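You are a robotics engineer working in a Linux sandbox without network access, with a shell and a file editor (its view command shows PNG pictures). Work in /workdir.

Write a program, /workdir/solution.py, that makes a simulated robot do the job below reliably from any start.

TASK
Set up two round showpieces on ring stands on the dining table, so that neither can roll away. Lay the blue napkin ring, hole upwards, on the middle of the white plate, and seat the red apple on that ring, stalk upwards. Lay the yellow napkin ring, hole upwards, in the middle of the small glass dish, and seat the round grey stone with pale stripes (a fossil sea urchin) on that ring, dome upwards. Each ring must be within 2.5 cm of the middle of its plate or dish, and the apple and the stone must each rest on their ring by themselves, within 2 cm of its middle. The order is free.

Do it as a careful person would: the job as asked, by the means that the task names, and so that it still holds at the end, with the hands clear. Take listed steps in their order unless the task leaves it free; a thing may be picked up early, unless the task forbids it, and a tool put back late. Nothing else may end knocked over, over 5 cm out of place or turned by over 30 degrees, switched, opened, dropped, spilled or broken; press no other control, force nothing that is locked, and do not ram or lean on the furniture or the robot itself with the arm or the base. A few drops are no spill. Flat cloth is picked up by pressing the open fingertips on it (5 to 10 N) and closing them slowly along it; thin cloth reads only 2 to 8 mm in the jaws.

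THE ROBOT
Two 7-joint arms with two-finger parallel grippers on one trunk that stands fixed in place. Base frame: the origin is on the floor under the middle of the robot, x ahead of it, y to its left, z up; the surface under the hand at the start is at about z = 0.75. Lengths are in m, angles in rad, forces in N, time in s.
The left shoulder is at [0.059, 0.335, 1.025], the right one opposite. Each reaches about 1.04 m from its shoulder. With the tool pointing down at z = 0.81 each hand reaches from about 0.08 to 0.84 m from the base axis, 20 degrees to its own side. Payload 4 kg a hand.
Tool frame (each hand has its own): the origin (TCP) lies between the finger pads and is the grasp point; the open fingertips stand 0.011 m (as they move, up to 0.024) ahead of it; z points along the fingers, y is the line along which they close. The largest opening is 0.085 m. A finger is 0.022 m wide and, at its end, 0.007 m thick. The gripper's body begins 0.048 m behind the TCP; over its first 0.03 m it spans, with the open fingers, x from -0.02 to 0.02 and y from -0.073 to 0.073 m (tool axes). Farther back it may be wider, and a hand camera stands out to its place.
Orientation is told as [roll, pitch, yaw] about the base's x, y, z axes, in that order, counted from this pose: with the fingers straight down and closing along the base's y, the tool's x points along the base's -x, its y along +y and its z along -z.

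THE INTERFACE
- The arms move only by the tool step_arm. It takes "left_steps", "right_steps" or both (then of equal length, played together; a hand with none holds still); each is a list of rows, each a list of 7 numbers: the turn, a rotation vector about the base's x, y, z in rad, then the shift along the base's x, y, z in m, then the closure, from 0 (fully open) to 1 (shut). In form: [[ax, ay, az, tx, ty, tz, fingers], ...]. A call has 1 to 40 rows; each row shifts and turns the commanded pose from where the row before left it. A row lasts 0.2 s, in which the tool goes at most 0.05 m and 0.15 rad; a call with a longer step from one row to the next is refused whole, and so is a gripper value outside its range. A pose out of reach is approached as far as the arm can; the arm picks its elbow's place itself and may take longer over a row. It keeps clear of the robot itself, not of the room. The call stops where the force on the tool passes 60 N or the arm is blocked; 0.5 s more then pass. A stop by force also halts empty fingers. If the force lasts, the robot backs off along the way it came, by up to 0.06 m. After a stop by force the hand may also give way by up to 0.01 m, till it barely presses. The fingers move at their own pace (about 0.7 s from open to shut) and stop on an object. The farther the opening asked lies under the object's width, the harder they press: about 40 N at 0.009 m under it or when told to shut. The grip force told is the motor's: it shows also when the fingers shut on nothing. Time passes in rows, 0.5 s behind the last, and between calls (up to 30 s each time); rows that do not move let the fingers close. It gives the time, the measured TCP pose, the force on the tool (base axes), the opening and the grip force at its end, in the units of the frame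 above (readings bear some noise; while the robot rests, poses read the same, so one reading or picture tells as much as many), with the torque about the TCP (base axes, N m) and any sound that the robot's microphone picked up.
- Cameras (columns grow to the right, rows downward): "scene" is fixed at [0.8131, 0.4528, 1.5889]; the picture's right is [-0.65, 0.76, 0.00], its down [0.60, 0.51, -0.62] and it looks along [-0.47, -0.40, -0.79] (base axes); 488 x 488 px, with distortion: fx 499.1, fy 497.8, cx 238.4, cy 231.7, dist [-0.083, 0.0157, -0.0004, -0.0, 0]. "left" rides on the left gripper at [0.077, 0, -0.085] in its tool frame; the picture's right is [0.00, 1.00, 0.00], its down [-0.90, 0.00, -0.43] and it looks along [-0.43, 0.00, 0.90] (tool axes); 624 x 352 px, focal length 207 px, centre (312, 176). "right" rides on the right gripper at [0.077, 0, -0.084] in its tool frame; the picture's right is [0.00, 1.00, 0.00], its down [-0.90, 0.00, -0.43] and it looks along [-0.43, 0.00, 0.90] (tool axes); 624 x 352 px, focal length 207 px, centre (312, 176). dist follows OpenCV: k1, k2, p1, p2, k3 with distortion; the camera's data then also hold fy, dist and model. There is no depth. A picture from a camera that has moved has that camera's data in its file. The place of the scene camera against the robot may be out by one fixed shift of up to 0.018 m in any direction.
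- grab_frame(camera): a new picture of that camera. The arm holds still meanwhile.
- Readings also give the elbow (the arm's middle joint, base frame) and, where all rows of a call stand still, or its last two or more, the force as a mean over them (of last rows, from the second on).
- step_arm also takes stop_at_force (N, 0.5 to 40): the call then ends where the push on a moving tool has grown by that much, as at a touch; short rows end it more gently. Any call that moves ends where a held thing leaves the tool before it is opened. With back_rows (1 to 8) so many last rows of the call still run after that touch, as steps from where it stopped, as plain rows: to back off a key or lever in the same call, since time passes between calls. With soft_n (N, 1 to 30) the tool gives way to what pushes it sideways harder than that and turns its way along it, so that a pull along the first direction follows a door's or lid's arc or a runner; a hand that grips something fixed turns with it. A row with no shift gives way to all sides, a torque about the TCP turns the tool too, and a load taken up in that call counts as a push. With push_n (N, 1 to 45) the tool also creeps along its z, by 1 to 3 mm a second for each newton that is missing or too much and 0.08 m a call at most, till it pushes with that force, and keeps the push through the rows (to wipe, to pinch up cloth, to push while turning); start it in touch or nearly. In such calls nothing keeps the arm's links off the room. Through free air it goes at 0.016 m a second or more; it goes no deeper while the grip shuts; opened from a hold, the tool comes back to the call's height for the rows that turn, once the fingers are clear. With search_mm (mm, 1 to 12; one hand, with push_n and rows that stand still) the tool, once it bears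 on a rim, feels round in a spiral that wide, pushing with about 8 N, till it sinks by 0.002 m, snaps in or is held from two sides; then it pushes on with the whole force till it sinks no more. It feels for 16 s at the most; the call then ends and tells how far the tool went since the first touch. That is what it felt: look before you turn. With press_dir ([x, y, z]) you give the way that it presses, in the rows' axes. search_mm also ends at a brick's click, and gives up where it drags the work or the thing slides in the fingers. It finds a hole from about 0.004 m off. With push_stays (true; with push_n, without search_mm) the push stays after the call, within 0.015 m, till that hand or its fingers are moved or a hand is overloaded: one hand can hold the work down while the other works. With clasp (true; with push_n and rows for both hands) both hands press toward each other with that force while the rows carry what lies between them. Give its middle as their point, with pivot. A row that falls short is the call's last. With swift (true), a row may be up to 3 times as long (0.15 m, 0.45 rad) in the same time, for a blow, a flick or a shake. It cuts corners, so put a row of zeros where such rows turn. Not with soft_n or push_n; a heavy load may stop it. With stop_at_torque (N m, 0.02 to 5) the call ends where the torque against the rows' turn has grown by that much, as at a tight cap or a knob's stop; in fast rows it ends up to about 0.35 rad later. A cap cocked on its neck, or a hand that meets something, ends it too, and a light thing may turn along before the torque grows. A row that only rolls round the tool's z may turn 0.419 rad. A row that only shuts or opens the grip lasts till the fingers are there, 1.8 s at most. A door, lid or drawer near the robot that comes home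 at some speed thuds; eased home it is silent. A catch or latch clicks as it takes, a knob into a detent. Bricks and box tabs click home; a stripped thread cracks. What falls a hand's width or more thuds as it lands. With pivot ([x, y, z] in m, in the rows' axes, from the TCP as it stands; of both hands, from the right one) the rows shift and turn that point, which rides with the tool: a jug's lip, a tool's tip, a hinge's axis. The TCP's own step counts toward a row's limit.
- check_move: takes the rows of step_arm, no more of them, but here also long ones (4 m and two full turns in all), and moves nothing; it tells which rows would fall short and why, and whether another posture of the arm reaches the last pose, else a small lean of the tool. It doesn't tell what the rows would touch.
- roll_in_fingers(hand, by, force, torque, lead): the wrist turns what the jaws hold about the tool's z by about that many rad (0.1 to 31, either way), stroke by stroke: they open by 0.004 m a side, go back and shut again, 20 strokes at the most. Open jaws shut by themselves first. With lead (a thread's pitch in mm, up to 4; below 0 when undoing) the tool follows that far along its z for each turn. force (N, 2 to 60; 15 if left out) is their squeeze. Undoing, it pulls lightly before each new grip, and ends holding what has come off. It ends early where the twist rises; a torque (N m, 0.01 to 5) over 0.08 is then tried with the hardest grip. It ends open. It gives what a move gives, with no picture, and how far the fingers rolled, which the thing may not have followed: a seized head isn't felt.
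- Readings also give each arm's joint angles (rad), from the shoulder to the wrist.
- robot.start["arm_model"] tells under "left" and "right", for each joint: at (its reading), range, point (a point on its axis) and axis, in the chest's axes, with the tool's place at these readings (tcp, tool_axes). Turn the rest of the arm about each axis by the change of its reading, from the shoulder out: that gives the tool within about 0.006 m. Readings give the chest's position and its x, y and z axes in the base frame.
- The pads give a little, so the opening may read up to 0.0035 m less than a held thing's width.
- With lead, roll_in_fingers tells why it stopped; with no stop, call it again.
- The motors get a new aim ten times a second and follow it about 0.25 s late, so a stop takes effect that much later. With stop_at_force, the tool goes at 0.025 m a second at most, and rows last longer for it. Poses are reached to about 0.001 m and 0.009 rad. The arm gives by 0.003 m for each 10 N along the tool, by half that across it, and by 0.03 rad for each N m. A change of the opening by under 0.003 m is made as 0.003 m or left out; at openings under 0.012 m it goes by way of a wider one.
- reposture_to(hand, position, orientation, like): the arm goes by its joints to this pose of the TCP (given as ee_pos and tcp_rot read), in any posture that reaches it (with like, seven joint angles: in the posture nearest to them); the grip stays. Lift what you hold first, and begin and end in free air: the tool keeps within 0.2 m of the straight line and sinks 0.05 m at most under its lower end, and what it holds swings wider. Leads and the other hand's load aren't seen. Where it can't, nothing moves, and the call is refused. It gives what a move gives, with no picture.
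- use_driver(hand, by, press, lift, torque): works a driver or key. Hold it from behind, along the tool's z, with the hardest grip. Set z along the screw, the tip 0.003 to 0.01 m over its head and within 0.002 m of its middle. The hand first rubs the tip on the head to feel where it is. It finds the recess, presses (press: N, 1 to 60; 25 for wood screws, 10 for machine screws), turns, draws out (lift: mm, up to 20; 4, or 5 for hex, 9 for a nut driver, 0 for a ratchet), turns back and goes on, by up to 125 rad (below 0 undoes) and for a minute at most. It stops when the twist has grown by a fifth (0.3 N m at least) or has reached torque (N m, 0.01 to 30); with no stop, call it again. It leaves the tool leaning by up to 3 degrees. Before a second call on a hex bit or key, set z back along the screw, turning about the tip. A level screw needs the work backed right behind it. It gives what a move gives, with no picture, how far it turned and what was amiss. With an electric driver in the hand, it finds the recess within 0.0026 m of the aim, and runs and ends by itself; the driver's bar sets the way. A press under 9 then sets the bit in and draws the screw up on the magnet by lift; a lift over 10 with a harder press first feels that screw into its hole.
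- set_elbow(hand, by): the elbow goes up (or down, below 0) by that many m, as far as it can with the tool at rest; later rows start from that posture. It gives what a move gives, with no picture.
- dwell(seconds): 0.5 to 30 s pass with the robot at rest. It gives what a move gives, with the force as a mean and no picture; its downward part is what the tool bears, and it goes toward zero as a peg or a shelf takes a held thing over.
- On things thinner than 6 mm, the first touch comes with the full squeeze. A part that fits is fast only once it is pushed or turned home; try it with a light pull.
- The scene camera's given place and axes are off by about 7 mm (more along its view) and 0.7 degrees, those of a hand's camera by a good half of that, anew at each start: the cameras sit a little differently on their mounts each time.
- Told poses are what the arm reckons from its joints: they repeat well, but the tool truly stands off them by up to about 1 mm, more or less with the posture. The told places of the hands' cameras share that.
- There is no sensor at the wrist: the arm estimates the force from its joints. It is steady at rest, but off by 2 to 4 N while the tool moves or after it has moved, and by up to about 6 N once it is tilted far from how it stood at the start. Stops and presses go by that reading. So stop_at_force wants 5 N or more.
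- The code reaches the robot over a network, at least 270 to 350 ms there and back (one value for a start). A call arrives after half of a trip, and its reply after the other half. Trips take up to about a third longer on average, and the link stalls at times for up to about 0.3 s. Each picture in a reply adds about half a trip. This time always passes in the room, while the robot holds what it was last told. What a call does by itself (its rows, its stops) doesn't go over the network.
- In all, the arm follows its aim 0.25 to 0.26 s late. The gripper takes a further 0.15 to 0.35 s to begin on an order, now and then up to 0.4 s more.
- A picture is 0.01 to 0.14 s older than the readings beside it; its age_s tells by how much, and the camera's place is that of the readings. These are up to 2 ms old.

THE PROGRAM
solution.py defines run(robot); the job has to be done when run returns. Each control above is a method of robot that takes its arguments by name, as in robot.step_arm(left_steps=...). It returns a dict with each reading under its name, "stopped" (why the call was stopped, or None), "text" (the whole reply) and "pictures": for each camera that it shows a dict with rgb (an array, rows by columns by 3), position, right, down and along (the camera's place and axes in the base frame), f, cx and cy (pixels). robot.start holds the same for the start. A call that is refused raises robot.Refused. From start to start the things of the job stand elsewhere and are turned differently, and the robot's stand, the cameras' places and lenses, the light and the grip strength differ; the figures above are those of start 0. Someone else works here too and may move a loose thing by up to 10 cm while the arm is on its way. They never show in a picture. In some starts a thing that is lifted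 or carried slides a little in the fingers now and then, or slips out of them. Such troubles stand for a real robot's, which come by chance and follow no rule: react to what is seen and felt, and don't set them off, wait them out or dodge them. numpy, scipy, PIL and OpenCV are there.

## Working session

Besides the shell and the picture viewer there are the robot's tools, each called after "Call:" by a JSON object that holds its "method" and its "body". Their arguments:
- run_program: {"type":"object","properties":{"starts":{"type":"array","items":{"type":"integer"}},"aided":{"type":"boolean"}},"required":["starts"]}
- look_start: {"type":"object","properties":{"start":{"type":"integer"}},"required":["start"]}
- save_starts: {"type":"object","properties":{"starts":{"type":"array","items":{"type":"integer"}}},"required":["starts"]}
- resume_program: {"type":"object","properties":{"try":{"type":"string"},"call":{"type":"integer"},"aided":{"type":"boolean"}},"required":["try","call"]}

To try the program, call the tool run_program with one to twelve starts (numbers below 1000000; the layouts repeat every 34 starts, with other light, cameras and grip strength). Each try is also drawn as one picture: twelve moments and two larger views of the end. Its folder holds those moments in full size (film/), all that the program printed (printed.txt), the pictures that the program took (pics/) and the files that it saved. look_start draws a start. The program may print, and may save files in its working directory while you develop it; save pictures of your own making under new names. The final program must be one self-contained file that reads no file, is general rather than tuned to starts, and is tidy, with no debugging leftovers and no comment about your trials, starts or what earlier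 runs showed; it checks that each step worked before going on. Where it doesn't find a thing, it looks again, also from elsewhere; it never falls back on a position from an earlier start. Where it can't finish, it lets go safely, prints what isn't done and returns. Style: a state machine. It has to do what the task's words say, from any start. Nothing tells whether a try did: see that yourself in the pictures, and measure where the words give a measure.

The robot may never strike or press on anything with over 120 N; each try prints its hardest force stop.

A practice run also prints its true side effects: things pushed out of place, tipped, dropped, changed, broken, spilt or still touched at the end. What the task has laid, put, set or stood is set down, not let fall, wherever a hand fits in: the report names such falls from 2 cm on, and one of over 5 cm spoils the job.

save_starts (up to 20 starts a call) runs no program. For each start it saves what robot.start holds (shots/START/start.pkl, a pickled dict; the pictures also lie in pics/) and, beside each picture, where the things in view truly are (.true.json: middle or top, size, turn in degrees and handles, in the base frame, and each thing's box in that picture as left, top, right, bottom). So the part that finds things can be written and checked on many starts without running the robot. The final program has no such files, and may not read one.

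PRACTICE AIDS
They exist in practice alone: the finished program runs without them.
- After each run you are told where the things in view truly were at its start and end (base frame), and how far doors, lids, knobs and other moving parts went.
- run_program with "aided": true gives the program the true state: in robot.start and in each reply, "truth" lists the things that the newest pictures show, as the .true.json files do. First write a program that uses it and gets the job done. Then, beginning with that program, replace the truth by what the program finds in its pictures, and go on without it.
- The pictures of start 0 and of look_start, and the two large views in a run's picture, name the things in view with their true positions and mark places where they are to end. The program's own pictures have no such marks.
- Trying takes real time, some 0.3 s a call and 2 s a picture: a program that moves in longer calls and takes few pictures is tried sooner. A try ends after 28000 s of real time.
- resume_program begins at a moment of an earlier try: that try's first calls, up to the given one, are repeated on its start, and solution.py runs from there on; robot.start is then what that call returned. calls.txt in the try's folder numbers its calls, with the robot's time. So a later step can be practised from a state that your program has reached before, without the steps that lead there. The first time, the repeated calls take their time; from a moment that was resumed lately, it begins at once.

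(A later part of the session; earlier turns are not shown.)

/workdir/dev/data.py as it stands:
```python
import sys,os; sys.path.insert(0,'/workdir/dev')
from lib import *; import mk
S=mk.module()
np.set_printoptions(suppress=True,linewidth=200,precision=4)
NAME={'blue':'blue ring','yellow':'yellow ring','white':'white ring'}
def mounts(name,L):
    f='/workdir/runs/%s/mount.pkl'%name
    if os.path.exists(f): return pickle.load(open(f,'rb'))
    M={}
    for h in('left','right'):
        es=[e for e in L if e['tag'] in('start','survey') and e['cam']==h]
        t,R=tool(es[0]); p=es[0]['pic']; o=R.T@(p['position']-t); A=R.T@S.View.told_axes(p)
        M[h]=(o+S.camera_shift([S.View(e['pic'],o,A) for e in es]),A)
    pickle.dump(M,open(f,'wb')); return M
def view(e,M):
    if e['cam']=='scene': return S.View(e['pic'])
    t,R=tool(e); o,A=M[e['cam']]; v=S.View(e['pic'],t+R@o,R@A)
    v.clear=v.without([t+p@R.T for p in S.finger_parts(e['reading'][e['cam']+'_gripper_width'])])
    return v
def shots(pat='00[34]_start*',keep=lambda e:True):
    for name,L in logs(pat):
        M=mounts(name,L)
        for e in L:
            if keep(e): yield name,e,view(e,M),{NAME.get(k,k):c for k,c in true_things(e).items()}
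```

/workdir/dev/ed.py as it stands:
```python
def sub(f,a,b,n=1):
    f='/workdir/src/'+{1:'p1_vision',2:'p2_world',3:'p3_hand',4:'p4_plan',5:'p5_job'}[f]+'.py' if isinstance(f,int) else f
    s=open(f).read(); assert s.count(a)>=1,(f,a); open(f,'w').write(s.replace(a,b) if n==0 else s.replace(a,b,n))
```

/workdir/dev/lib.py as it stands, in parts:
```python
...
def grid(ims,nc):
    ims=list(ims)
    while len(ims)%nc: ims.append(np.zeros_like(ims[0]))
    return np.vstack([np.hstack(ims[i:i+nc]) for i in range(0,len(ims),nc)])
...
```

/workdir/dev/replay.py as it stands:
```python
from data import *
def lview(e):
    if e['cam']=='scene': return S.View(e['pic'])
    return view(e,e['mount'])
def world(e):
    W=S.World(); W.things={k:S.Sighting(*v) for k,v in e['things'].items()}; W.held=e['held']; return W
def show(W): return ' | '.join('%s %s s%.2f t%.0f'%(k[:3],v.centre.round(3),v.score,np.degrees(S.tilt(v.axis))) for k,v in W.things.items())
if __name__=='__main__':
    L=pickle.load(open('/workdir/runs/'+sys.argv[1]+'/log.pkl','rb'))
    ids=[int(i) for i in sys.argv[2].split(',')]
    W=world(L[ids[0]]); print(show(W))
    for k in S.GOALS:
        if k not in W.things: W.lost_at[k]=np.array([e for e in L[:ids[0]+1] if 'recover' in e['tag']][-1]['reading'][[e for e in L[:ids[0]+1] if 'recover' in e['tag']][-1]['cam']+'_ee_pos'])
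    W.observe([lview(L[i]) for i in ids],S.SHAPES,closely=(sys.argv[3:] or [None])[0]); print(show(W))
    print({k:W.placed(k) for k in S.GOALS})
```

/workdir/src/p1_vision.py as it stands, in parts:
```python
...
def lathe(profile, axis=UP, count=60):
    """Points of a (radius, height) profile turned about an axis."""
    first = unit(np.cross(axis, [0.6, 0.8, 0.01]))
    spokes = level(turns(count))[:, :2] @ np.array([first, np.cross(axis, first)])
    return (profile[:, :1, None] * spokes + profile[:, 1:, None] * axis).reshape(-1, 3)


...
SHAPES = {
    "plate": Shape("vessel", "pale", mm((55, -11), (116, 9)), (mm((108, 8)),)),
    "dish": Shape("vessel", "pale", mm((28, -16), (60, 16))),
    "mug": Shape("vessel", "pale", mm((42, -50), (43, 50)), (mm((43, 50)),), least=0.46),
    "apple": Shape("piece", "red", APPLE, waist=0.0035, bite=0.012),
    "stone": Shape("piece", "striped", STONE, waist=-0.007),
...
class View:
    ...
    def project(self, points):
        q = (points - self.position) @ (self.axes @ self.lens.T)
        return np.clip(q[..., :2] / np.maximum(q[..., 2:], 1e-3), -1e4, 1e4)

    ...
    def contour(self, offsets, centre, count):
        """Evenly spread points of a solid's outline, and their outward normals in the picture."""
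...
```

Call:
{"method": "run_program", "body": {"starts": [41,40,44,45,47,48], "aided": true}}

```text
start 41: the program ran to its end; ended at 757 s after 447 calls; force stops 0; side effects: none; picture: runs/018_start41/film.png
truly, at the start (base frame, m): napkin ring middle [0.45, -0.3, 0.763], turned 90.0 degrees; table plate top [0.455, -0.01, 0.755], turned 90.0 degrees; apple middle [0.64, 0.13, 0.787], turned 90.0 degrees; napkin ring middle [0.543, 0.265, 0.763], turned -76.0 degrees; table dish top [0.64, 0.13, 0.754], turned 90.0 degrees; fossil sea urchin middle [0.67, -0.02, 0.763], turned 90.0 degrees; chequered mug middle [0.556, -0.177, 0.8], turned -70.0 degrees; dinner plate middle [0.455, -0.01, 0.761], turned 90.0 degrees; napkin ring middle [0.6, -0.35, 0.763], turned 90.0 degrees; glass dish middle [0.64, 0.13, 0.766], turned 90.0 degrees
truly, at the end (base frame, m): napkin ring middle [0.453, -0.012, 0.768], turned 71.0 degrees; table plate top [0.455, -0.01, 0.755], turned 90.0 degrees; apple middle [0.453, -0.011, 0.814], turned -159.0 degrees; napkin ring middle [0.642, 0.13, 0.767], turned -69.0 degrees; table dish top [0.64, 0.13, 0.754], turned 90.0 degrees; fossil sea urchin middle [0.642, 0.129, 0.793], turned 73.0 degrees; chequered mug middle [0.556, -0.178, 0.8], turned -70.0 degrees; napkin ring middle [0.6, -0.35, 0.763], turned 90.0 degrees; glass dish middle [0.64, 0.13, 0.766], turned 90.0 degrees; dinner plate middle [0.455, -0.01, 0.761], turned 90.0 degrees
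CARRY: nothing is left between the fingers
CARRY: the right hand did not get through
CARRY: the right hand did not get through
CARRY: nothing is left between the fingers
CARRY: nothing is left between the fingers
CARRY: nothing is left between the fingers
CARRY: nothing is left between the fingers
CARRY: nothing is left between the fingers
Done: the blue ring stands on the plate.
Done: the apple stands on the blue ring.
Done: the yellow ring stands on the dish.
Done: the stone stands on the yellow ring.

start 40: the program ran to its end; ended at 687 s after 348 calls; force stops 0; side effects: none; picture: runs/018_start40/film.png
truly, at the start (base frame, m): napkin ring middle [0.45, -0.3, 0.763], turned 90.0 degrees; table plate top [0.455, -0.01, 0.755], turned 90.0 degrees; apple middle [0.64, 0.13, 0.787], turned 90.0 degrees; napkin ring middle [0.354, 0.249, 0.763], turned -94.0 degrees; table dish top [0.64, 0.13, 0.754], turned 90.0 degrees; fossil sea urchin middle [0.67, -0.02, 0.763], turned 90.0 degrees; chequered mug middle [0.556, -0.177, 0.8], turned -70.0 degrees; napkin ring middle [0.6, -0.35, 0.763], turned 90.0 degrees; dinner plate middle [0.455, -0.01, 0.761], turned 90.0 degrees; glass dish middle [0.64, 0.13, 0.766], turned 90.0 degrees
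truly, at the end (base frame, m): napkin ring middle [0.455, -0.01, 0.768], turned 62.0 degrees; table plate top [0.455, -0.01, 0.755], turned 90.0 degrees; apple middle [0.454, -0.011, 0.814], turned 92.0 degrees; napkin ring middle [0.641, 0.129, 0.767], turned -66.0 degrees; table dish top [0.64, 0.13, 0.754], turned 90.0 degrees; fossil sea urchin middle [0.64, 0.13, 0.793], turned 71.0 degrees; chequered mug middle [0.556, -0.177, 0.8], turned -70.0 degrees; napkin ring middle [0.6, -0.35, 0.763], turned 90.0 degrees; glass dish middle [0.64, 0.13, 0.766], turned 90.0 degrees; dinner plate middle [0.455, -0.01, 0.761], turned 90.0 degrees
CARRY: nothing is left between the fingers
CARRY: nothing is left between the fingers
CARRY: nothing is left between the fingers
CARRY: the dish is not ready for the yellow ring
CARRY: nothing is left between the fingers
Done: the blue ring stands on the plate.
Done: the apple stands on the blue ring.
Done: the yellow ring stands on the dish.
Done: the stone stands on the yellow ring.

start 44: the program ran to its end; ended at 1784 s after 637 calls; force stops 0; side effects: urchin fossil tipped; urchin fossil was dropped, not set down; picture: runs/018_start44/film.png
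truly, at the start (base frame, m): napkin ring middle [0.45, -0.3, 0.763], turned 90.0 degrees; table plate top [0.455, -0.01, 0.755], turned 90.0 degrees; apple middle [0.64, 0.13, 0.787], turned 90.0 degrees; napkin ring middle [0.48, 0.314, 0.763], turned 3.0 degrees; table dish top [0.64, 0.13, 0.754], turned 90.0 degrees; fossil sea urchin middle [0.67, -0.02, 0.763], turned 90.0 degrees; chequered mug middle [0.556, -0.177, 0.8], turned -70.0 degrees; glass dish middle [0.64, 0.13, 0.766], turned 90.0 degrees; napkin ring middle [0.6, -0.35, 0.763], turned 90.0 degrees; dinner plate middle [0.455, -0.01, 0.761], turned 90.0 degrees
truly, at the end (base frame, m): 
CARRY: nothing is left between the fingers
CARRY: nothing is left between the fingers
CARRY: nothing is left between the fingers
CARRY: nothing is left between the fingers
GRASP: the fingers missed the stone
CARRY: nothing is left between the fingers
CARRY: the dish is not ready for the yellow ring
GRASP: the fingers missed the stone
GRASP: the fingers missed the stone
GRASP: the fingers missed the stone
GRASP: the fingers missed the stone
Not done: the blue ring does not stand as it should on the plate. The blue ring was not found.
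Not done: the apple does not stand as it should on the blue ring. The blue ring was not found.
Not done: the yellow ring does not stand as it should on the dish.
Not done: the stone does not stand as it should on the yellow ring.

start 45: the program ran to its end; ended at 561 s after 332 calls; force stops 0; side effects: none; picture: runs/018_start45/film.png
truly, at the start (base frame, m): napkin ring middle [0.45, -0.25, 0.763], turned 90.0 degrees; table plate top [0.455, 0.04, 0.755], turned 90.0 degrees; apple middle [0.64, 0.18, 0.787], turned 90.0 degrees; napkin ring middle [0.528, 0.353, 0.763], turned -14.0 degrees; table dish top [0.64, 0.18, 0.754], turned 90.0 degrees; fossil sea urchin middle [0.67, 0.03, 0.763], turned 90.0 degrees; chequered mug middle [0.556, -0.127, 0.8], turned -70.0 degrees; napkin ring middle [0.6, -0.3, 0.763], turned 90.0 degrees; glass dish middle [0.64, 0.18, 0.766], turned 90.0 degrees; dinner plate middle [0.455, 0.04, 0.761], turned 90.0 degrees
truly, at the end (base frame, m): napkin ring middle [0.454, 0.038, 0.768], turned -115.0 degrees; table plate top [0.455, 0.04, 0.755], turned 90.0 degrees; apple middle [0.454, 0.042, 0.814], turned 3.0 degrees; napkin ring middle [0.64, 0.18, 0.767], turned 8.0 degrees; table dish top [0.64, 0.18, 0.754], turned 90.0 degrees; fossil sea urchin middle [0.639, 0.181, 0.793], turned -179.0 degrees; napkin ring middle [0.6, -0.3, 0.763], turned 90.0 degrees; chequered mug middle [0.556, -0.127, 0.8], turned -70.0 degrees; glass dish middle [0.64, 0.18, 0.766], turned 90.0 degrees; dinner plate middle [0.455, 0.04, 0.761], turned 90.0 degrees
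CARRY: nothing is left between the fingers
CARRY: nothing is left between the fingers
CARRY: nothing is left between the fingers
CARRY: nothing is left between the fingers
CARRY: nothing is left between the fingers
Done: the blue ring stands on the plate.
Done: the apple stands on the blue ring.
Done: the yellow ring stands on the dish.
Done: the stone stands on the yellow ring.

start 47: the program ran to its end; ended at 623 s after 377 calls; force stops 0; side effects: none; picture: runs/018_start47/film.png
truly, at the start (base frame, m): napkin ring middle [0.5, -0.3, 0.763], turned 90.0 degrees; table plate top [0.505, -0.01, 0.755], turned 90.0 degrees; apple middle [0.69, 0.13, 0.787], turned 90.0 degrees; napkin ring middle [0.538, 0.323, 0.763], turned 117.0 degrees; table dish top [0.69, 0.13, 0.754], turned 90.0 degrees; fossil sea urchin middle [0.72, -0.02, 0.763], turned 90.0 degrees; chequered mug middle [0.606, -0.177, 0.8], turned -70.0 degrees; dinner plate middle [0.505, -0.01, 0.761], turned 90.0 degrees; glass dish middle [0.69, 0.13, 0.766], turned 90.0 degrees; napkin ring middle [0.65, -0.35, 0.763], turned 90.0 degrees
truly, at the end (base frame, m): napkin ring middle [0.505, -0.012, 0.768], turned -10.0 degrees; table plate top [0.505, -0.01, 0.755], turned 90.0 degrees; apple middle [0.506, -0.012, 0.814], turned -21.0 degrees; napkin ring middle [0.686, 0.138, 0.767], turned -152.0 degrees; table dish top [0.685, 0.139, 0.754], turned 94.0 degrees; fossil sea urchin middle [0.686, 0.139, 0.793], turned 64.0 degrees; chequered mug middle [0.606, -0.177, 0.8], turned -70.0 degrees; napkin ring middle [0.65, -0.35, 0.763], turned 90.0 degrees; glass dish middle [0.685, 0.139, 0.766], turned 94.0 degrees; dinner plate middle [0.505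, -0.01, 0.761], turned 90.0 degrees
CARRY: nothing is left between the fingers
CARRY: nothing is left between the fingers
CARRY: nothing is left between the fingers
CARRY: nothing is left between the fingers
CARRY: nothing is left between the fingers
CARRY: nothing is left between the fingers
Done: the blue ring stands on the plate.
Done: the apple stands on the blue ring.
Done: the yellow ring stands on the dish.
Done: the stone stands on the yellow ring.

start 48: the program ran to its end; ended at 650 s after 392 calls; force stops 0; side effects: none; picture: runs/018_start48/film.png
truly, at the start (base frame, m): napkin ring middle [0.45, -0.3, 0.763], turned 90.0 degrees; table plate top [0.455, -0.01, 0.755], turned 90.0 degrees; apple middle [0.64, 0.13, 0.787], turned 90.0 degrees; napkin ring middle [0.39, 0.287, 0.763], turned 49.0 degrees; table dish top [0.64, 0.13, 0.754], turned 90.0 degrees; fossil sea urchin middle [0.67, -0.02, 0.763], turned 90.0 degrees; chequered mug middle [0.556, -0.177, 0.8], turned -70.0 degrees; napkin ring middle [0.6, -0.35, 0.763], turned 90.0 degrees; glass dish middle [0.64, 0.13, 0.766], turned 90.0 degrees; dinner plate middle [0.455, -0.01, 0.761], turned 90.0 degrees
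truly, at the end (base frame, m): napkin ring middle [0.457, -0.012, 0.768], turned -108.0 degrees; table plate top [0.455, -0.01, 0.755], turned 90.0 degrees; apple middle [0.456, -0.009, 0.814], turned 125.0 degrees; napkin ring middle [0.642, 0.13, 0.767], turned 73.0 degrees; table dish top [0.64, 0.13, 0.754], turned 90.0 degrees; fossil sea urchin middle [0.642, 0.13, 0.793], turned 118.0 degrees; chequered mug middle [0.556, -0.177, 0.8], turned -70.0 degrees; napkin ring middle [0.6, -0.35, 0.763], turned 90.0 degrees; glass dish middle [0.64, 0.13, 0.766], turned 90.0 degrees; dinner plate middle [0.455, -0.01, 0.761], turned 90.0 degrees
CARRY: nothing is left between the fingers
CARRY: nothing is left between the fingers
CARRY: nothing is left between the fingers
CARRY: nothing is left between the fingers
CARRY: nothing is left between the fingers
CARRY: nothing is left between the fingers
Done: the blue ring stands on the plate.
Done: the apple stands on the blue ring.
Done: the yellow ring stands on the dish.
Done: the stone stands on the yellow ring.
```

```bash
cd /workdir; cat dev/trace.py | head -30; grep -nE "PRINT|plan|^SEARCH|^REVIEW|GONE" runs/018_start44/out.txt | cut -c1-230 | head -120
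```

```text
import sys,re
d,pat=sys.argv[1],sys.argv[2]; n=int(sys.argv[3]) if len(sys.argv)>3 else 60; key=sys.argv[4] if len(sys.argv)>4 else None
t=open('/workdir/runs/%s/out.txt'%d).read().split('\n')
i=next(i for i,l in enumerate(t) if re.search(pat,l)); out=[]
for l in t[i:]:
    if l.startswith('   ') and ('stopped' not in l or 'check' in l) or l.isupper() and ' ' not in l and l not in('SEARCH','REVIEW'): continue
    if key and ' obs ' in l:
        parts=re.split(r' \| |(?<=\ds) ',l); l=parts[0]+' '+' | '.join(p for p in parts[1:] if re.match(key,p))
    out.append(re.sub(r' +',' ',l)[:170])
print('\n'.join(out[:n]))
7:  plan blue ring -> plate right pick [ 5. 10.] place [39. 10.]
20:PRINT FORCED DROP blue ring [ 0.455 -0.05   0.813]
22:PRINT CARRY: nothing is left between the fingers
29:  plan blue ring -> plate right pick [95.  0.] place [39.  0.]
57:  plan apple -> blue ring left pick [-55.   5.] place [-41.   5.]
70:PRINT FORCED DROP apple [0.471 0.001 0.836]
72:PRINT CARRY: nothing is left between the fingers
77:  #24 obs 2.2s apple:[ 0.46  -0.004  0.807] s0.81 t0 e[ 1  2 -7]/0 | blue ring:GONE
79:SEARCH
109:  plan yellow ring -> dish left pick [-3.  0.] place [-19.   0.]
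116:  plan yellow ring -> dish left pick [-16.   0.] place [-19.   0.]
144:  plan stone -> yellow ring left pick [-30.  15.] place [-19.  15.]
157:PRINT FORCED DROP stone [0.658 0.039 0.904]
159:PRINT CARRY: nothing is left between the fingers
164:  plan stone -> yellow ring left pick [-54.  15.] place [-19.  15.]
177:PRINT FORCED DROP stone [0.642 0.113 0.905]
179:PRINT CARRY: nothing is left between the fingers
184:SEARCH
196:PRINT  #70 inspected n5 10.8s stone:[0.631 0.107 0.771] s0.45 t135 e[1 1 2]/138 [-0.65 -0.28 -0.71]
199:  plan yellow ring -> [0.7  0.02 0.75] right pick [88. 25.] place [29. 25.]
227:  plan stone -> [0.54 0.22 0.75] left pick [-106.   15.] place [-37.  55.]
230:  #77 obs 2.0s apple:GONE | stone:[0.629 0.105 0.771] s0.53 t135 e[-1 -1  2]/138 | yellow:[0.7   0.02  0.763] s0.77 t0 e[ 1 -1  0]/0
236:PRINT GRASP: the fingers missed the stone
243:SEARCH
245:PRINT reposture left [0.836, 0.271, 0.881, 1.899, -0.335, 0.651, 0.202] [0.222, 0.216, 0.105, 1.869, 0.056, 0.63, -0.164] None
268:PRINT  #94 inspected n4 7.3s stone:[0.696 0.018 0.783] s0.40 t134 e[ 66 -99  14]/138 [-0.66  0.28 -0.7 ]
272:  plan stone -> [ 0.74 -0.06  0.75] right pick [149. -35.] place [58. 55.]
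275:  #95 obs 7.0s stone:GONE
277:SEARCH
289:PRINT  #102 inspected n4 7.3s stone:[0.694 0.021 0.788] s0.42 t128 e[ 64 -96  19]/138 [-0.7   0.37 -0.61]
293:  plan stone -> [ 0.74 -0.06  0.75] right pick [149. -35.] place [58. 55.]
296:  #103 obs 7.0s stone:GONE
298:SEARCH
316:  plan yellow ring -> dish left pick [-26.   5.] place [-19.   0.]
329:PRINT FORCED DROP yellow ring [0.658 0.099 0.905]
331:PRINT CARRY: nothing is left between the fingers
343:PRINT  #123 inspected n4 1.7s yellow:[ 0.722 -0.047  0.772] s0.58 t90 e[1 1 1]/90 [0.93 0.36 0.  ]
345:  plan yellow ring -> [ 0.66 -0.02  0.75] right pick [23. 45.] place [-68. -35.]
359:  #127 obs 7.7s apple:GONE | stone:[0.617 0.118 0.771] s0.60 t166 e[-1 -2  2]/138
369:  #129 obs 2.7s dish:GONE | stone:[0.615 0.127 0.764] s0.64 t166 e[-3  7 -5]/138 | yellow:[ 0.662 -0.023  0.763] s0.86 t0 e[ 0 -2  0]/180
371:SEARCH
374:  #132 obs 21.0s dish:[0.642 0.131 0.766] s0.84 t0 e[2 1 0]/0 | apple:[0.454 0.018 0.788] s0.66 t0 e[ -5  24 -26]/0 | stone:GONE | white:[ 0.601 -0.351  0.763] s0.86 t0 e[ 1 -1  0]/0
389:  plan yellow ring -> dish left pick [-55.   5.] place [-19.   0.]
405:PRINT CARRY: the dish is not ready for the yellow ring
428:PRINT  #153 inspected n5 8.7s stone:[0.621 0.121 0.769] s0.43 t140 [ 0.22 -0.61 -0.76]
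430:  plan stone -> [0.54 0.22 0.75] left pick [ 15. -20.] place [-37.  55.]
439:PRINT GRASP: the fingers missed the stone
446:SEARCH
458:PRINT  #163 inspected n4 7.4s stone:[ 0.668 -0.022  0.792] s0.41 t104 [ 0.72  0.65 -0.24]
460:  plan stone -> [ 0.78 -0.02  0.75] right pick [39.  0.] place [36. 55.]
465:  #165 obs 6.1s stone:GONE
467:SEARCH
480:PRINT  #172 inspected n4 6.7s stone:GONE None
482:SEARCH
494:PRINT  #180 inspected n5 8.9s stone:[0.62  0.121 0.769] s0.47 t139 [ 0.03 -0.65 -0.76]
496:  plan stone -> [0.54 0.22 0.75] left pick [ 15. -20.] place [-37.  55.]
505:PRINT GRASP: the fingers missed the stone
512:SEARCH
514:PRINT reposture left [0.89, 0.29, 0.953, 1.892, -0.37, 0.667, 0.232] [0.206, 0.213, 0.086, 1.873, 0.056, 0.625, -0.164] None
525:PRINT  #191 inspected n5 6.9s stone:[0.619 0.124 0.771] s0.47 t135 [ 0.   -0.7  -0.71]
527:  plan stone -> [0.54 0.22 0.75] left pick [  3. -15.] place [-37.  55.]
536:PRINT GRASP: the fingers missed the stone
543:SEARCH
555:PRINT  #202 inspected n5 11.9s stone:[0.619 0.13  0.769] s0.44 t138 [-0.15 -0.65 -0.74]
557:  plan stone -> [0.54 0.22 0.75] left pick [ -8. -15.] place [-37.  55.]
566:PRINT GRASP: the fingers missed the stone
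579:PRINT  #210 inspected n5 9.5s stone:[0.618 0.125 0.768] s0.47 t166 [-0.09  0.22 -0.97]
581:  plan stone -> [ 0.6652 -0.0188  0.763 ] left pick [ 15. -20.] place [-30.  55.]
586:  #212 obs 6.0s stone:GONE
588:SEARCH
591:PRINT reposture left [0.841, 0.271, 0.888, 1.895, -0.333, 0.653, 0.206] [0.206, 0.215, 0.086, 1.873, 0.059, 0.623, -0.171] None
602:PRINT  #220 inspected n5 9.0s stone:[0.618 0.123 0.768] s0.47 t167 [ 0.01  0.22 -0.98]
604:  plan stone -> [ 0.6654 -0.0165  0.763 ] left pick [ 27. -20.] place [-30.  55.]
609:  #222 obs 6.4s stone:GONE
611:SEARCH
624:PRINT  #230 inspected n5 8.9s stone:[0.618 0.124 0.768] s0.49 t173 [ 0.02  0.13 -0.99]
626:REVIEW
631:PRINT Not done: the blue ring does not stand as it should on the plate. The blue ring was not found.
632:PRINT Not done: the apple does not stand as it should on the blue ring. The blue ring was not found.
633:PRINT Not done: the yellow ring does not stand as it should on the dish.
634:PRINT Not done: the stone does not stand as it should on the yellow ring.
```

View /workdir/runs/018_start44/film.png

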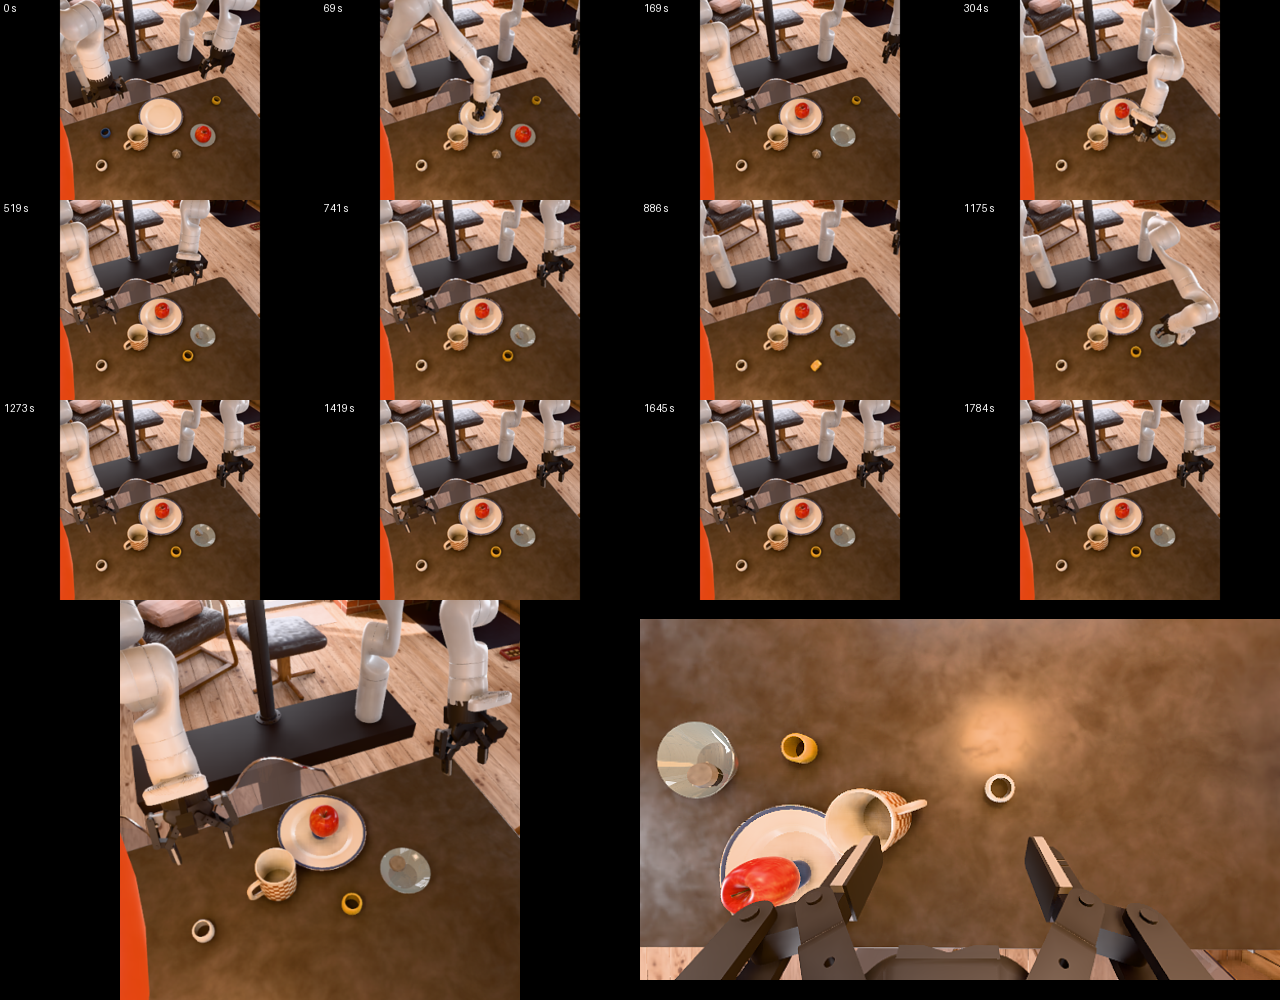

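```bash
cd /workdir; sed -n '227,243p;430,446p;496,506p' runs/018_start44/out.txt | sed -E 's/ +/ /g' | cut -c1-200; cat dev/crops.py; python3 dev/crops.py 018_start44 77,78,79,80,154,155,156,157,181,182,183,184 stone
```

```text
 plan stone -> [0.54 0.22 0.75] left pick [-106. 15.] place [-37. 55.]
APPROACH
 452.4 l n19 [0.6383 0.1115 0.8949] err [ 0.8 0.8 -0.1] F [0.4, -0.6, 0.1] w 0.0583 0.0 
 #77 obs 2.0s apple:GONE | stone:[0.629 0.105 0.771] s0.53 t135 e[-1 -1 2]/138 | yellow:[0.7 0.02 0.763] s0.77 t0 e[ 1 -1 0]/0
 456.7 l n4 [0.6352 0.1122 0.8299] err [ 0.1 0.7 -0.1] F [-0.1, -0.8, 1.3] w 0.0583 0.0 
 #78 obs 0.0s stone:[0.63 0.106 0.771] s0.56 t135 e[0 0 2]/138
 459.9 l n8 [0.6353 0.1105 0.7928] err [-0.3 -1.1 0.8] F [0.3, -0.6, 0.4] w 0.0583 0.1 
GRASP
 461.5 l n1 [0.6367 0.111 0.7952] err [1.4 0.5 2.4] F [0.6, 1.3, 6.0] w 0.0295 12.9 
PRINT GRASP: the fingers missed the stone
RECOVER
 463.6 l n1 [0.6359 0.111 0.7928] err [-0.8 0. -2.4] F [-0.1, -1.3, 1.8] w 0.0589 0.0 
 465.0 l n2 [0.6357 0.111 0.813 ] err [-0.2 0. 0.2] F [-0.5, -1.0, 0.5] w 0.0589 0.1 
 467.0 l n5 [0.6361 0.1109 0.8954] err [ 0.4 -0.1 0.4] F [1.1, -0.2, -0.3] w 0.0589 0.0 
 #79 obs 9.5s yellow:[0.7 0.02 0.763] s0.74 t0 e[ 1 -1 0]/0
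CHOOSE
SEARCH
 plan stone -> [0.54 0.22 0.75] left pick [ 15. -20.] place [-37. 55.]
APPROACH
 1166.1 l n9 [0.6251 0.1273 0.8951] err [0.5 0.8 0.1] F [-1.8, -0.8, 0.4] w 0.0583 0.1 
 #154 obs 1.8s dish:[0.643 0.131 0.766] s0.86 t0 | stone:[0.62 0.121 0.769] s0.54 t140 | yellow:[ 0.665 -0.018 0.763] s0.73 t0
 1170.2 l n4 [0.6239 0.1269 0.8278] err [-0.3 -0.2 0.3] F [-0.1, -0.1, 0.4] w 0.0583 0.1 
 #155 obs 0.0s stone:[0.619 0.121 0.769] s0.58 t140
 1173.4 l n8 [0.6231 0.1264 0.7887] err [ 0. -0.3 -0.6] F [-0.4, -0.4, 2.3] w 0.0583 0.1 
GRASP
 1175.4 l n1 [0.6243 0.1268 0.7928] err [1.2 0.4 4.1] F [0.5, 2.4, 6.1] w 0.0301 18.1 
PRINT GRASP: the fingers missed the stone
RECOVER
 1176.9 l n1 [0.6238 0.1267 0.7886] err [-0.5 -0.1 -4.2] F [0.0, -0.3, 0.8] w 0.0589 0.2 
 1178.1 l n2 [0.6237 0.1264 0.8093] err [-0.1 -0.3 0.7] F [0.0, -0.2, -0.8] w 0.0589 0.1 
 1180.2 l n5 [0.6236 0.1263 0.8953] err [-0.1 -0.1 0.3] F [-0.8, 0.1, 0.8] w 0.0589 0.1 
 #156 obs 7.7s dish:[0.643 0.131 0.766] s0.86 t0 | yellow:[ 0.664 -0.018 0.763] s0.74 t0
CHOOSE
SEARCH
 plan stone -> [0.54 0.22 0.75] left pick [ 15. -20.] place [-37. 55.]
APPROACH
 1385.3 l n9 [0.6247 0.1272 0.8952] err [-0.3 0.2 0.2] F [-0.4, 0.2, 1.1] w 0.0583 0.0 
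 #181 obs 1.8s dish:[0.643 0.132 0.766] s0.86 t0 | stone:[0.621 0.122 0.769] s0.50 t139 | yellow:[ 0.665 -0.018 0.763] s0.74 t0
 1389.4 l n4 [0.6258 0.1276 0.8285] err [-0.1 -0.7 0.6] F [0.5, -0.2, 1.0] w 0.0583 0.1 
 #182 obs 0.0s stone:[0.619 0.122 0.769] s0.58 t139
 1392.4 l n8 [0.6247 0.1275 0.7883] err [ 0.3 -0.4 -1.3] F [-1.4, -1.3, 1.1] w 0.0583 0.0 
GRASP
 1394.0 l n1 [0.6248 0.1278 0.7911] err [0.1 0.3 2.8] F [0.8, -0.1, 4.3] w 0.0304 15.4 
PRINT GRASP: the fingers missed the stone
RECOVER
from replay import *
# usage: run ids name
L=pickle.load(open('/workdir/runs/'+sys.argv[1]+'/log.pkl','rb')); name=sys.argv[3]
TN={'apple':'apple','stone':'fossil sea urchin'}
ims=[]
for i in map(int,sys.argv[2].split(',')):
    e=L[i]; v=lview(e); ts=[t for t in e['truth'] if t['name']==TN.get(name,'napkin ring')]
    ref=e['things'].get(name,(v.position,))[0]
    t=min(ts,key=lambda t:np.linalg.norm(t['centre']-ref)); c=np.array(t['centre'])
    u=v.project(c); half=S.SHAPES[name].radius*1.7*v.lens[0,0]/((c-v.position)@v.axes[:,2]); k=150/half
    M=np.array([[k,0,150-k*u[0]],[0,k,150-k*u[1]]]); im=cv2.warpAffine(e['pic']['rgb'][...,::-1],M,(300,300),flags=cv2.INTER_CUBIC)
    nx=L[min(i+1,len(L)-1)]['things'].get(name)
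    if nx and len(sys.argv)>4:
        p,_=v.contour(S.lathe(S.SHAPES[name].body,nx[1]),nx[0],40)
        for q in v.project(nx[0]+p): cv2.circle(im,tuple(int(a) for a in M@[*q,1]),1,(0,255,0),-1)
        q=v.project(nx[0]+nx[1]*S.SHAPES[name].body[-1,1]); cv2.circle(im,tuple(int(a) for a in M@[*q,1]),3,(255,255,0),1)
    cv2.putText(im,'%d t%s'%(i,t['tilt']),(5,20),0,0.6,(0,255,255),2); ims.append(im)
cv2.imwrite('/workdir/dev/m1.png',grid(ims,min(5,len(ims))))Traceback (most recent call last):
  File "/workdir/dev/crops.py", line 9, in <module>
    t=min(ts,key=lambda t:np.linalg.norm(t['centre']-ref)); c=np.array(t['centre'])
ValueError: min() iterable argument is empty
```

```bash
cd /workdir; python3 - <<'E'
import sys; sys.path.insert(0,'dev')
from ed import sub
sub('dev/crops.py',"t=min(ts,key=lambda t:np.linalg.norm(t['centre']-ref));","t=min(ts,key=lambda t:np.linalg.norm(t['centre']-ref),default=None) or dict(centre=ref if name in e['things'] else c,tilt='?');")
E
python3 dev/crops.py 018_start44 66,67,68,69,70,77,78,79,149,150,151,152,153,154,155 stone 1
```

```text
(no output)
```

View /workdir/dev/m1.png

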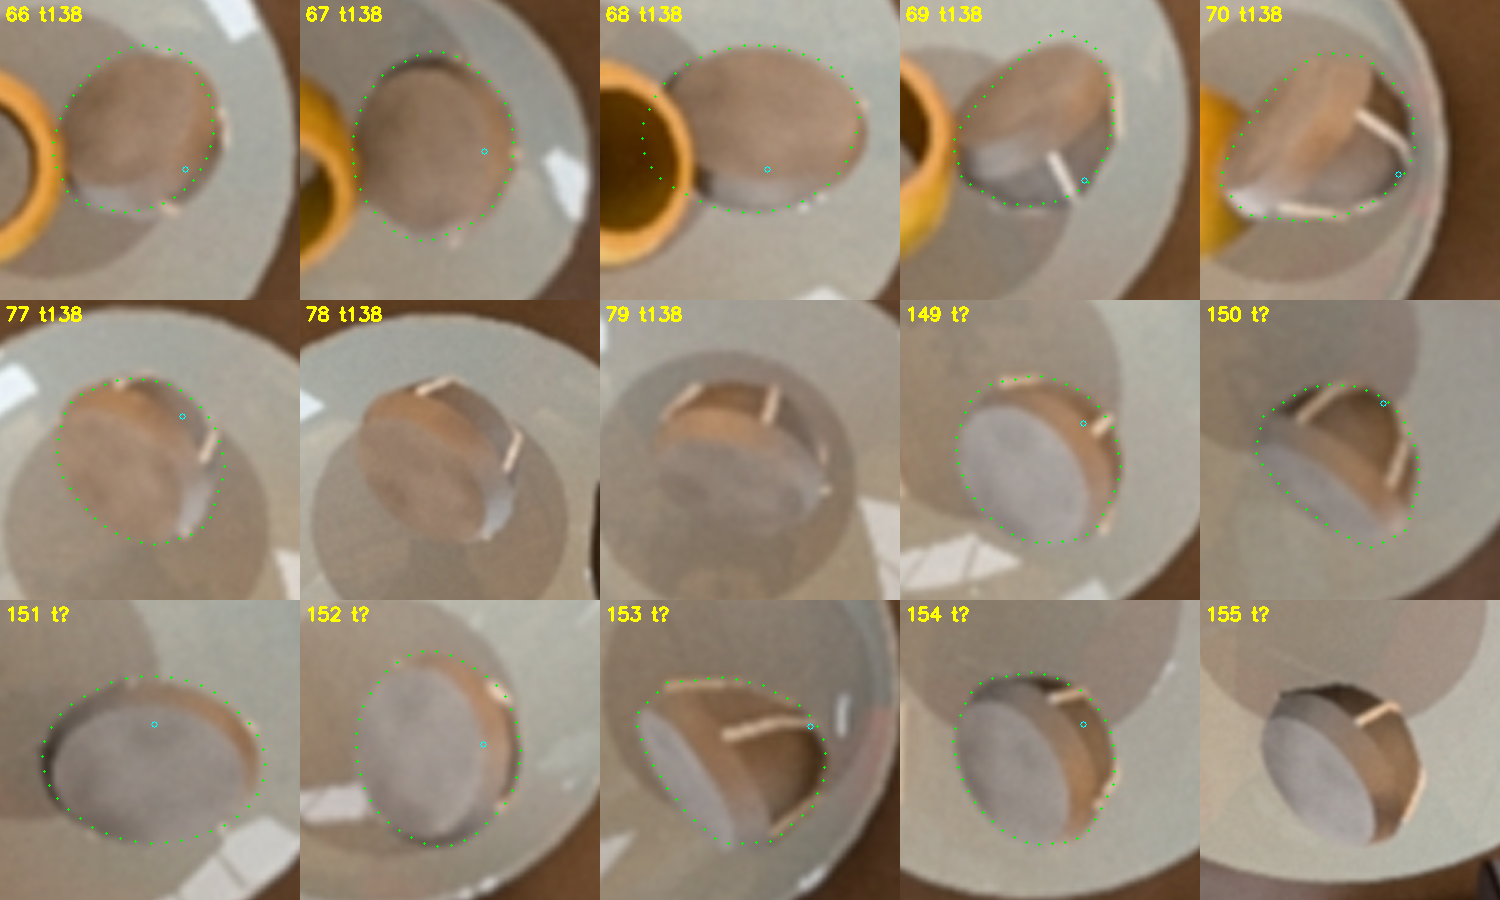

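```bash
cd /workdir; cat dev/replay.py; sed -n '243,270p;579,590p' runs/018_start44/out.txt | grep -E "obs|PRINT" | sed -E 's/ +/ /g' | cut -c1-250; python3 - <<'E'
import sys; sys.path.insert(0,'dev')
from replay import *
L=pickle.load(open('runs/018_start44/log.pkl','rb'))
ims=[]
for i in (80,81,91,92,211,212,221,222):
    e=L[i]; im=e['pic']['rgb'][...,::-1].copy(); v=lview(e); s=e['things'].get('stone')
    if s:
        p,_=v.contour(S.lathe(S.SHAPES['stone'].body,s[1]),s[0],20)
        for q in v.project(s[0]+p): cv2.circle(im,tuple(int(a) for a in q),0,(0,255,0),-1)
    cv2.putText(im,e['tag'],(5,20),0,0.6,(0,255,255),2); ims.append(im)
cv2.imwrite('dev/m1.png',grid(ims,2))
E
```

```text
from data import *
def lview(e):
    if e['cam']=='scene': return S.View(e['pic'])
    return view(e,e['mount'])
def world(e):
    W=S.World(); W.things={k:S.Sighting(*v) for k,v in e['things'].items()}; W.held=e['held']; return W
def show(W): return ' | '.join('%s %s s%.2f t%.0f'%(k[:3],v.centre.round(3),v.score,np.degrees(S.tilt(v.axis))) for k,v in W.things.items())
if __name__=='__main__':
    L=pickle.load(open('/workdir/runs/'+sys.argv[1]+'/log.pkl','rb'))
    ids=[int(i) for i in sys.argv[2].split(',')]
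    W=world(L[ids[0]]); print(show(W))
    for k in S.GOALS:
        if k not in W.things: W.lost_at[k]=np.array([e for e in L[:ids[0]+1] if 'recover' in e['tag']][-1]['reading'][[e for e in L[:ids[0]+1] if 'recover' in e['tag']][-1]['cam']+'_ee_pos'])
    W.observe([lview(L[i]) for i in ids],S.SHAPES,closely=(sys.argv[3:] or [None])[0]); print(show(W))
    print({k:W.placed(k) for k in S.GOALS})
PRINT reposture left [0.836, 0.271, 0.881, 1.899, -0.335, 0.651, 0.202] [0.222, 0.216, 0.105, 1.869, 0.056, 0.63, -0.164] None
 #82 obs 25.7s mug:[ 0.554 -0.161 0.8 ] s0.61 t0 | apple:[0.454 0.018 0.788] s0.65 t0 e[ -5 24 -26]/0 | white:[ 0.6 -0.351 0.763] s0.85 t0 e[ 0 -1 0]/0
 #84 obs 16.8s apple:[ 0.459 -0.016 0.788] s0.65 t0 e[ 0 -10 -26]/0
 #86 obs 15.3s mug:[ 0.552 -0.161 0.8 ] s0.72 t0 | apple:[0.46 0.001 0.788] s0.65 t0 e[ 1 7 -26]/0
 #88 obs 13.7s 
 #90 obs 14.3s stone:[0.693 0.017 0.792] s0.52 t129 e[ 63 -100 23]/138
PRINT #94 inspected n4 7.3s stone:[0.696 0.018 0.783] s0.40 t134 e[ 66 -99 14]/138 [-0.66 0.28 -0.7 ]
PRINT #210 inspected n5 9.5s stone:[0.618 0.125 0.768] s0.47 t166 [-0.09 0.22 -0.97]
 #211 obs 1.7s plate:[ 0.46 -0.005 0.761] s0.77 t0 | dish:[0.642 0.132 0.766] s0.86 t0 | stone:[0.619 0.128 0.768] s0.50 t166 | yellow:[ 0.665 -0.016 0.763] s0.77 t0
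 #212 obs 6.0s stone:GONE
```

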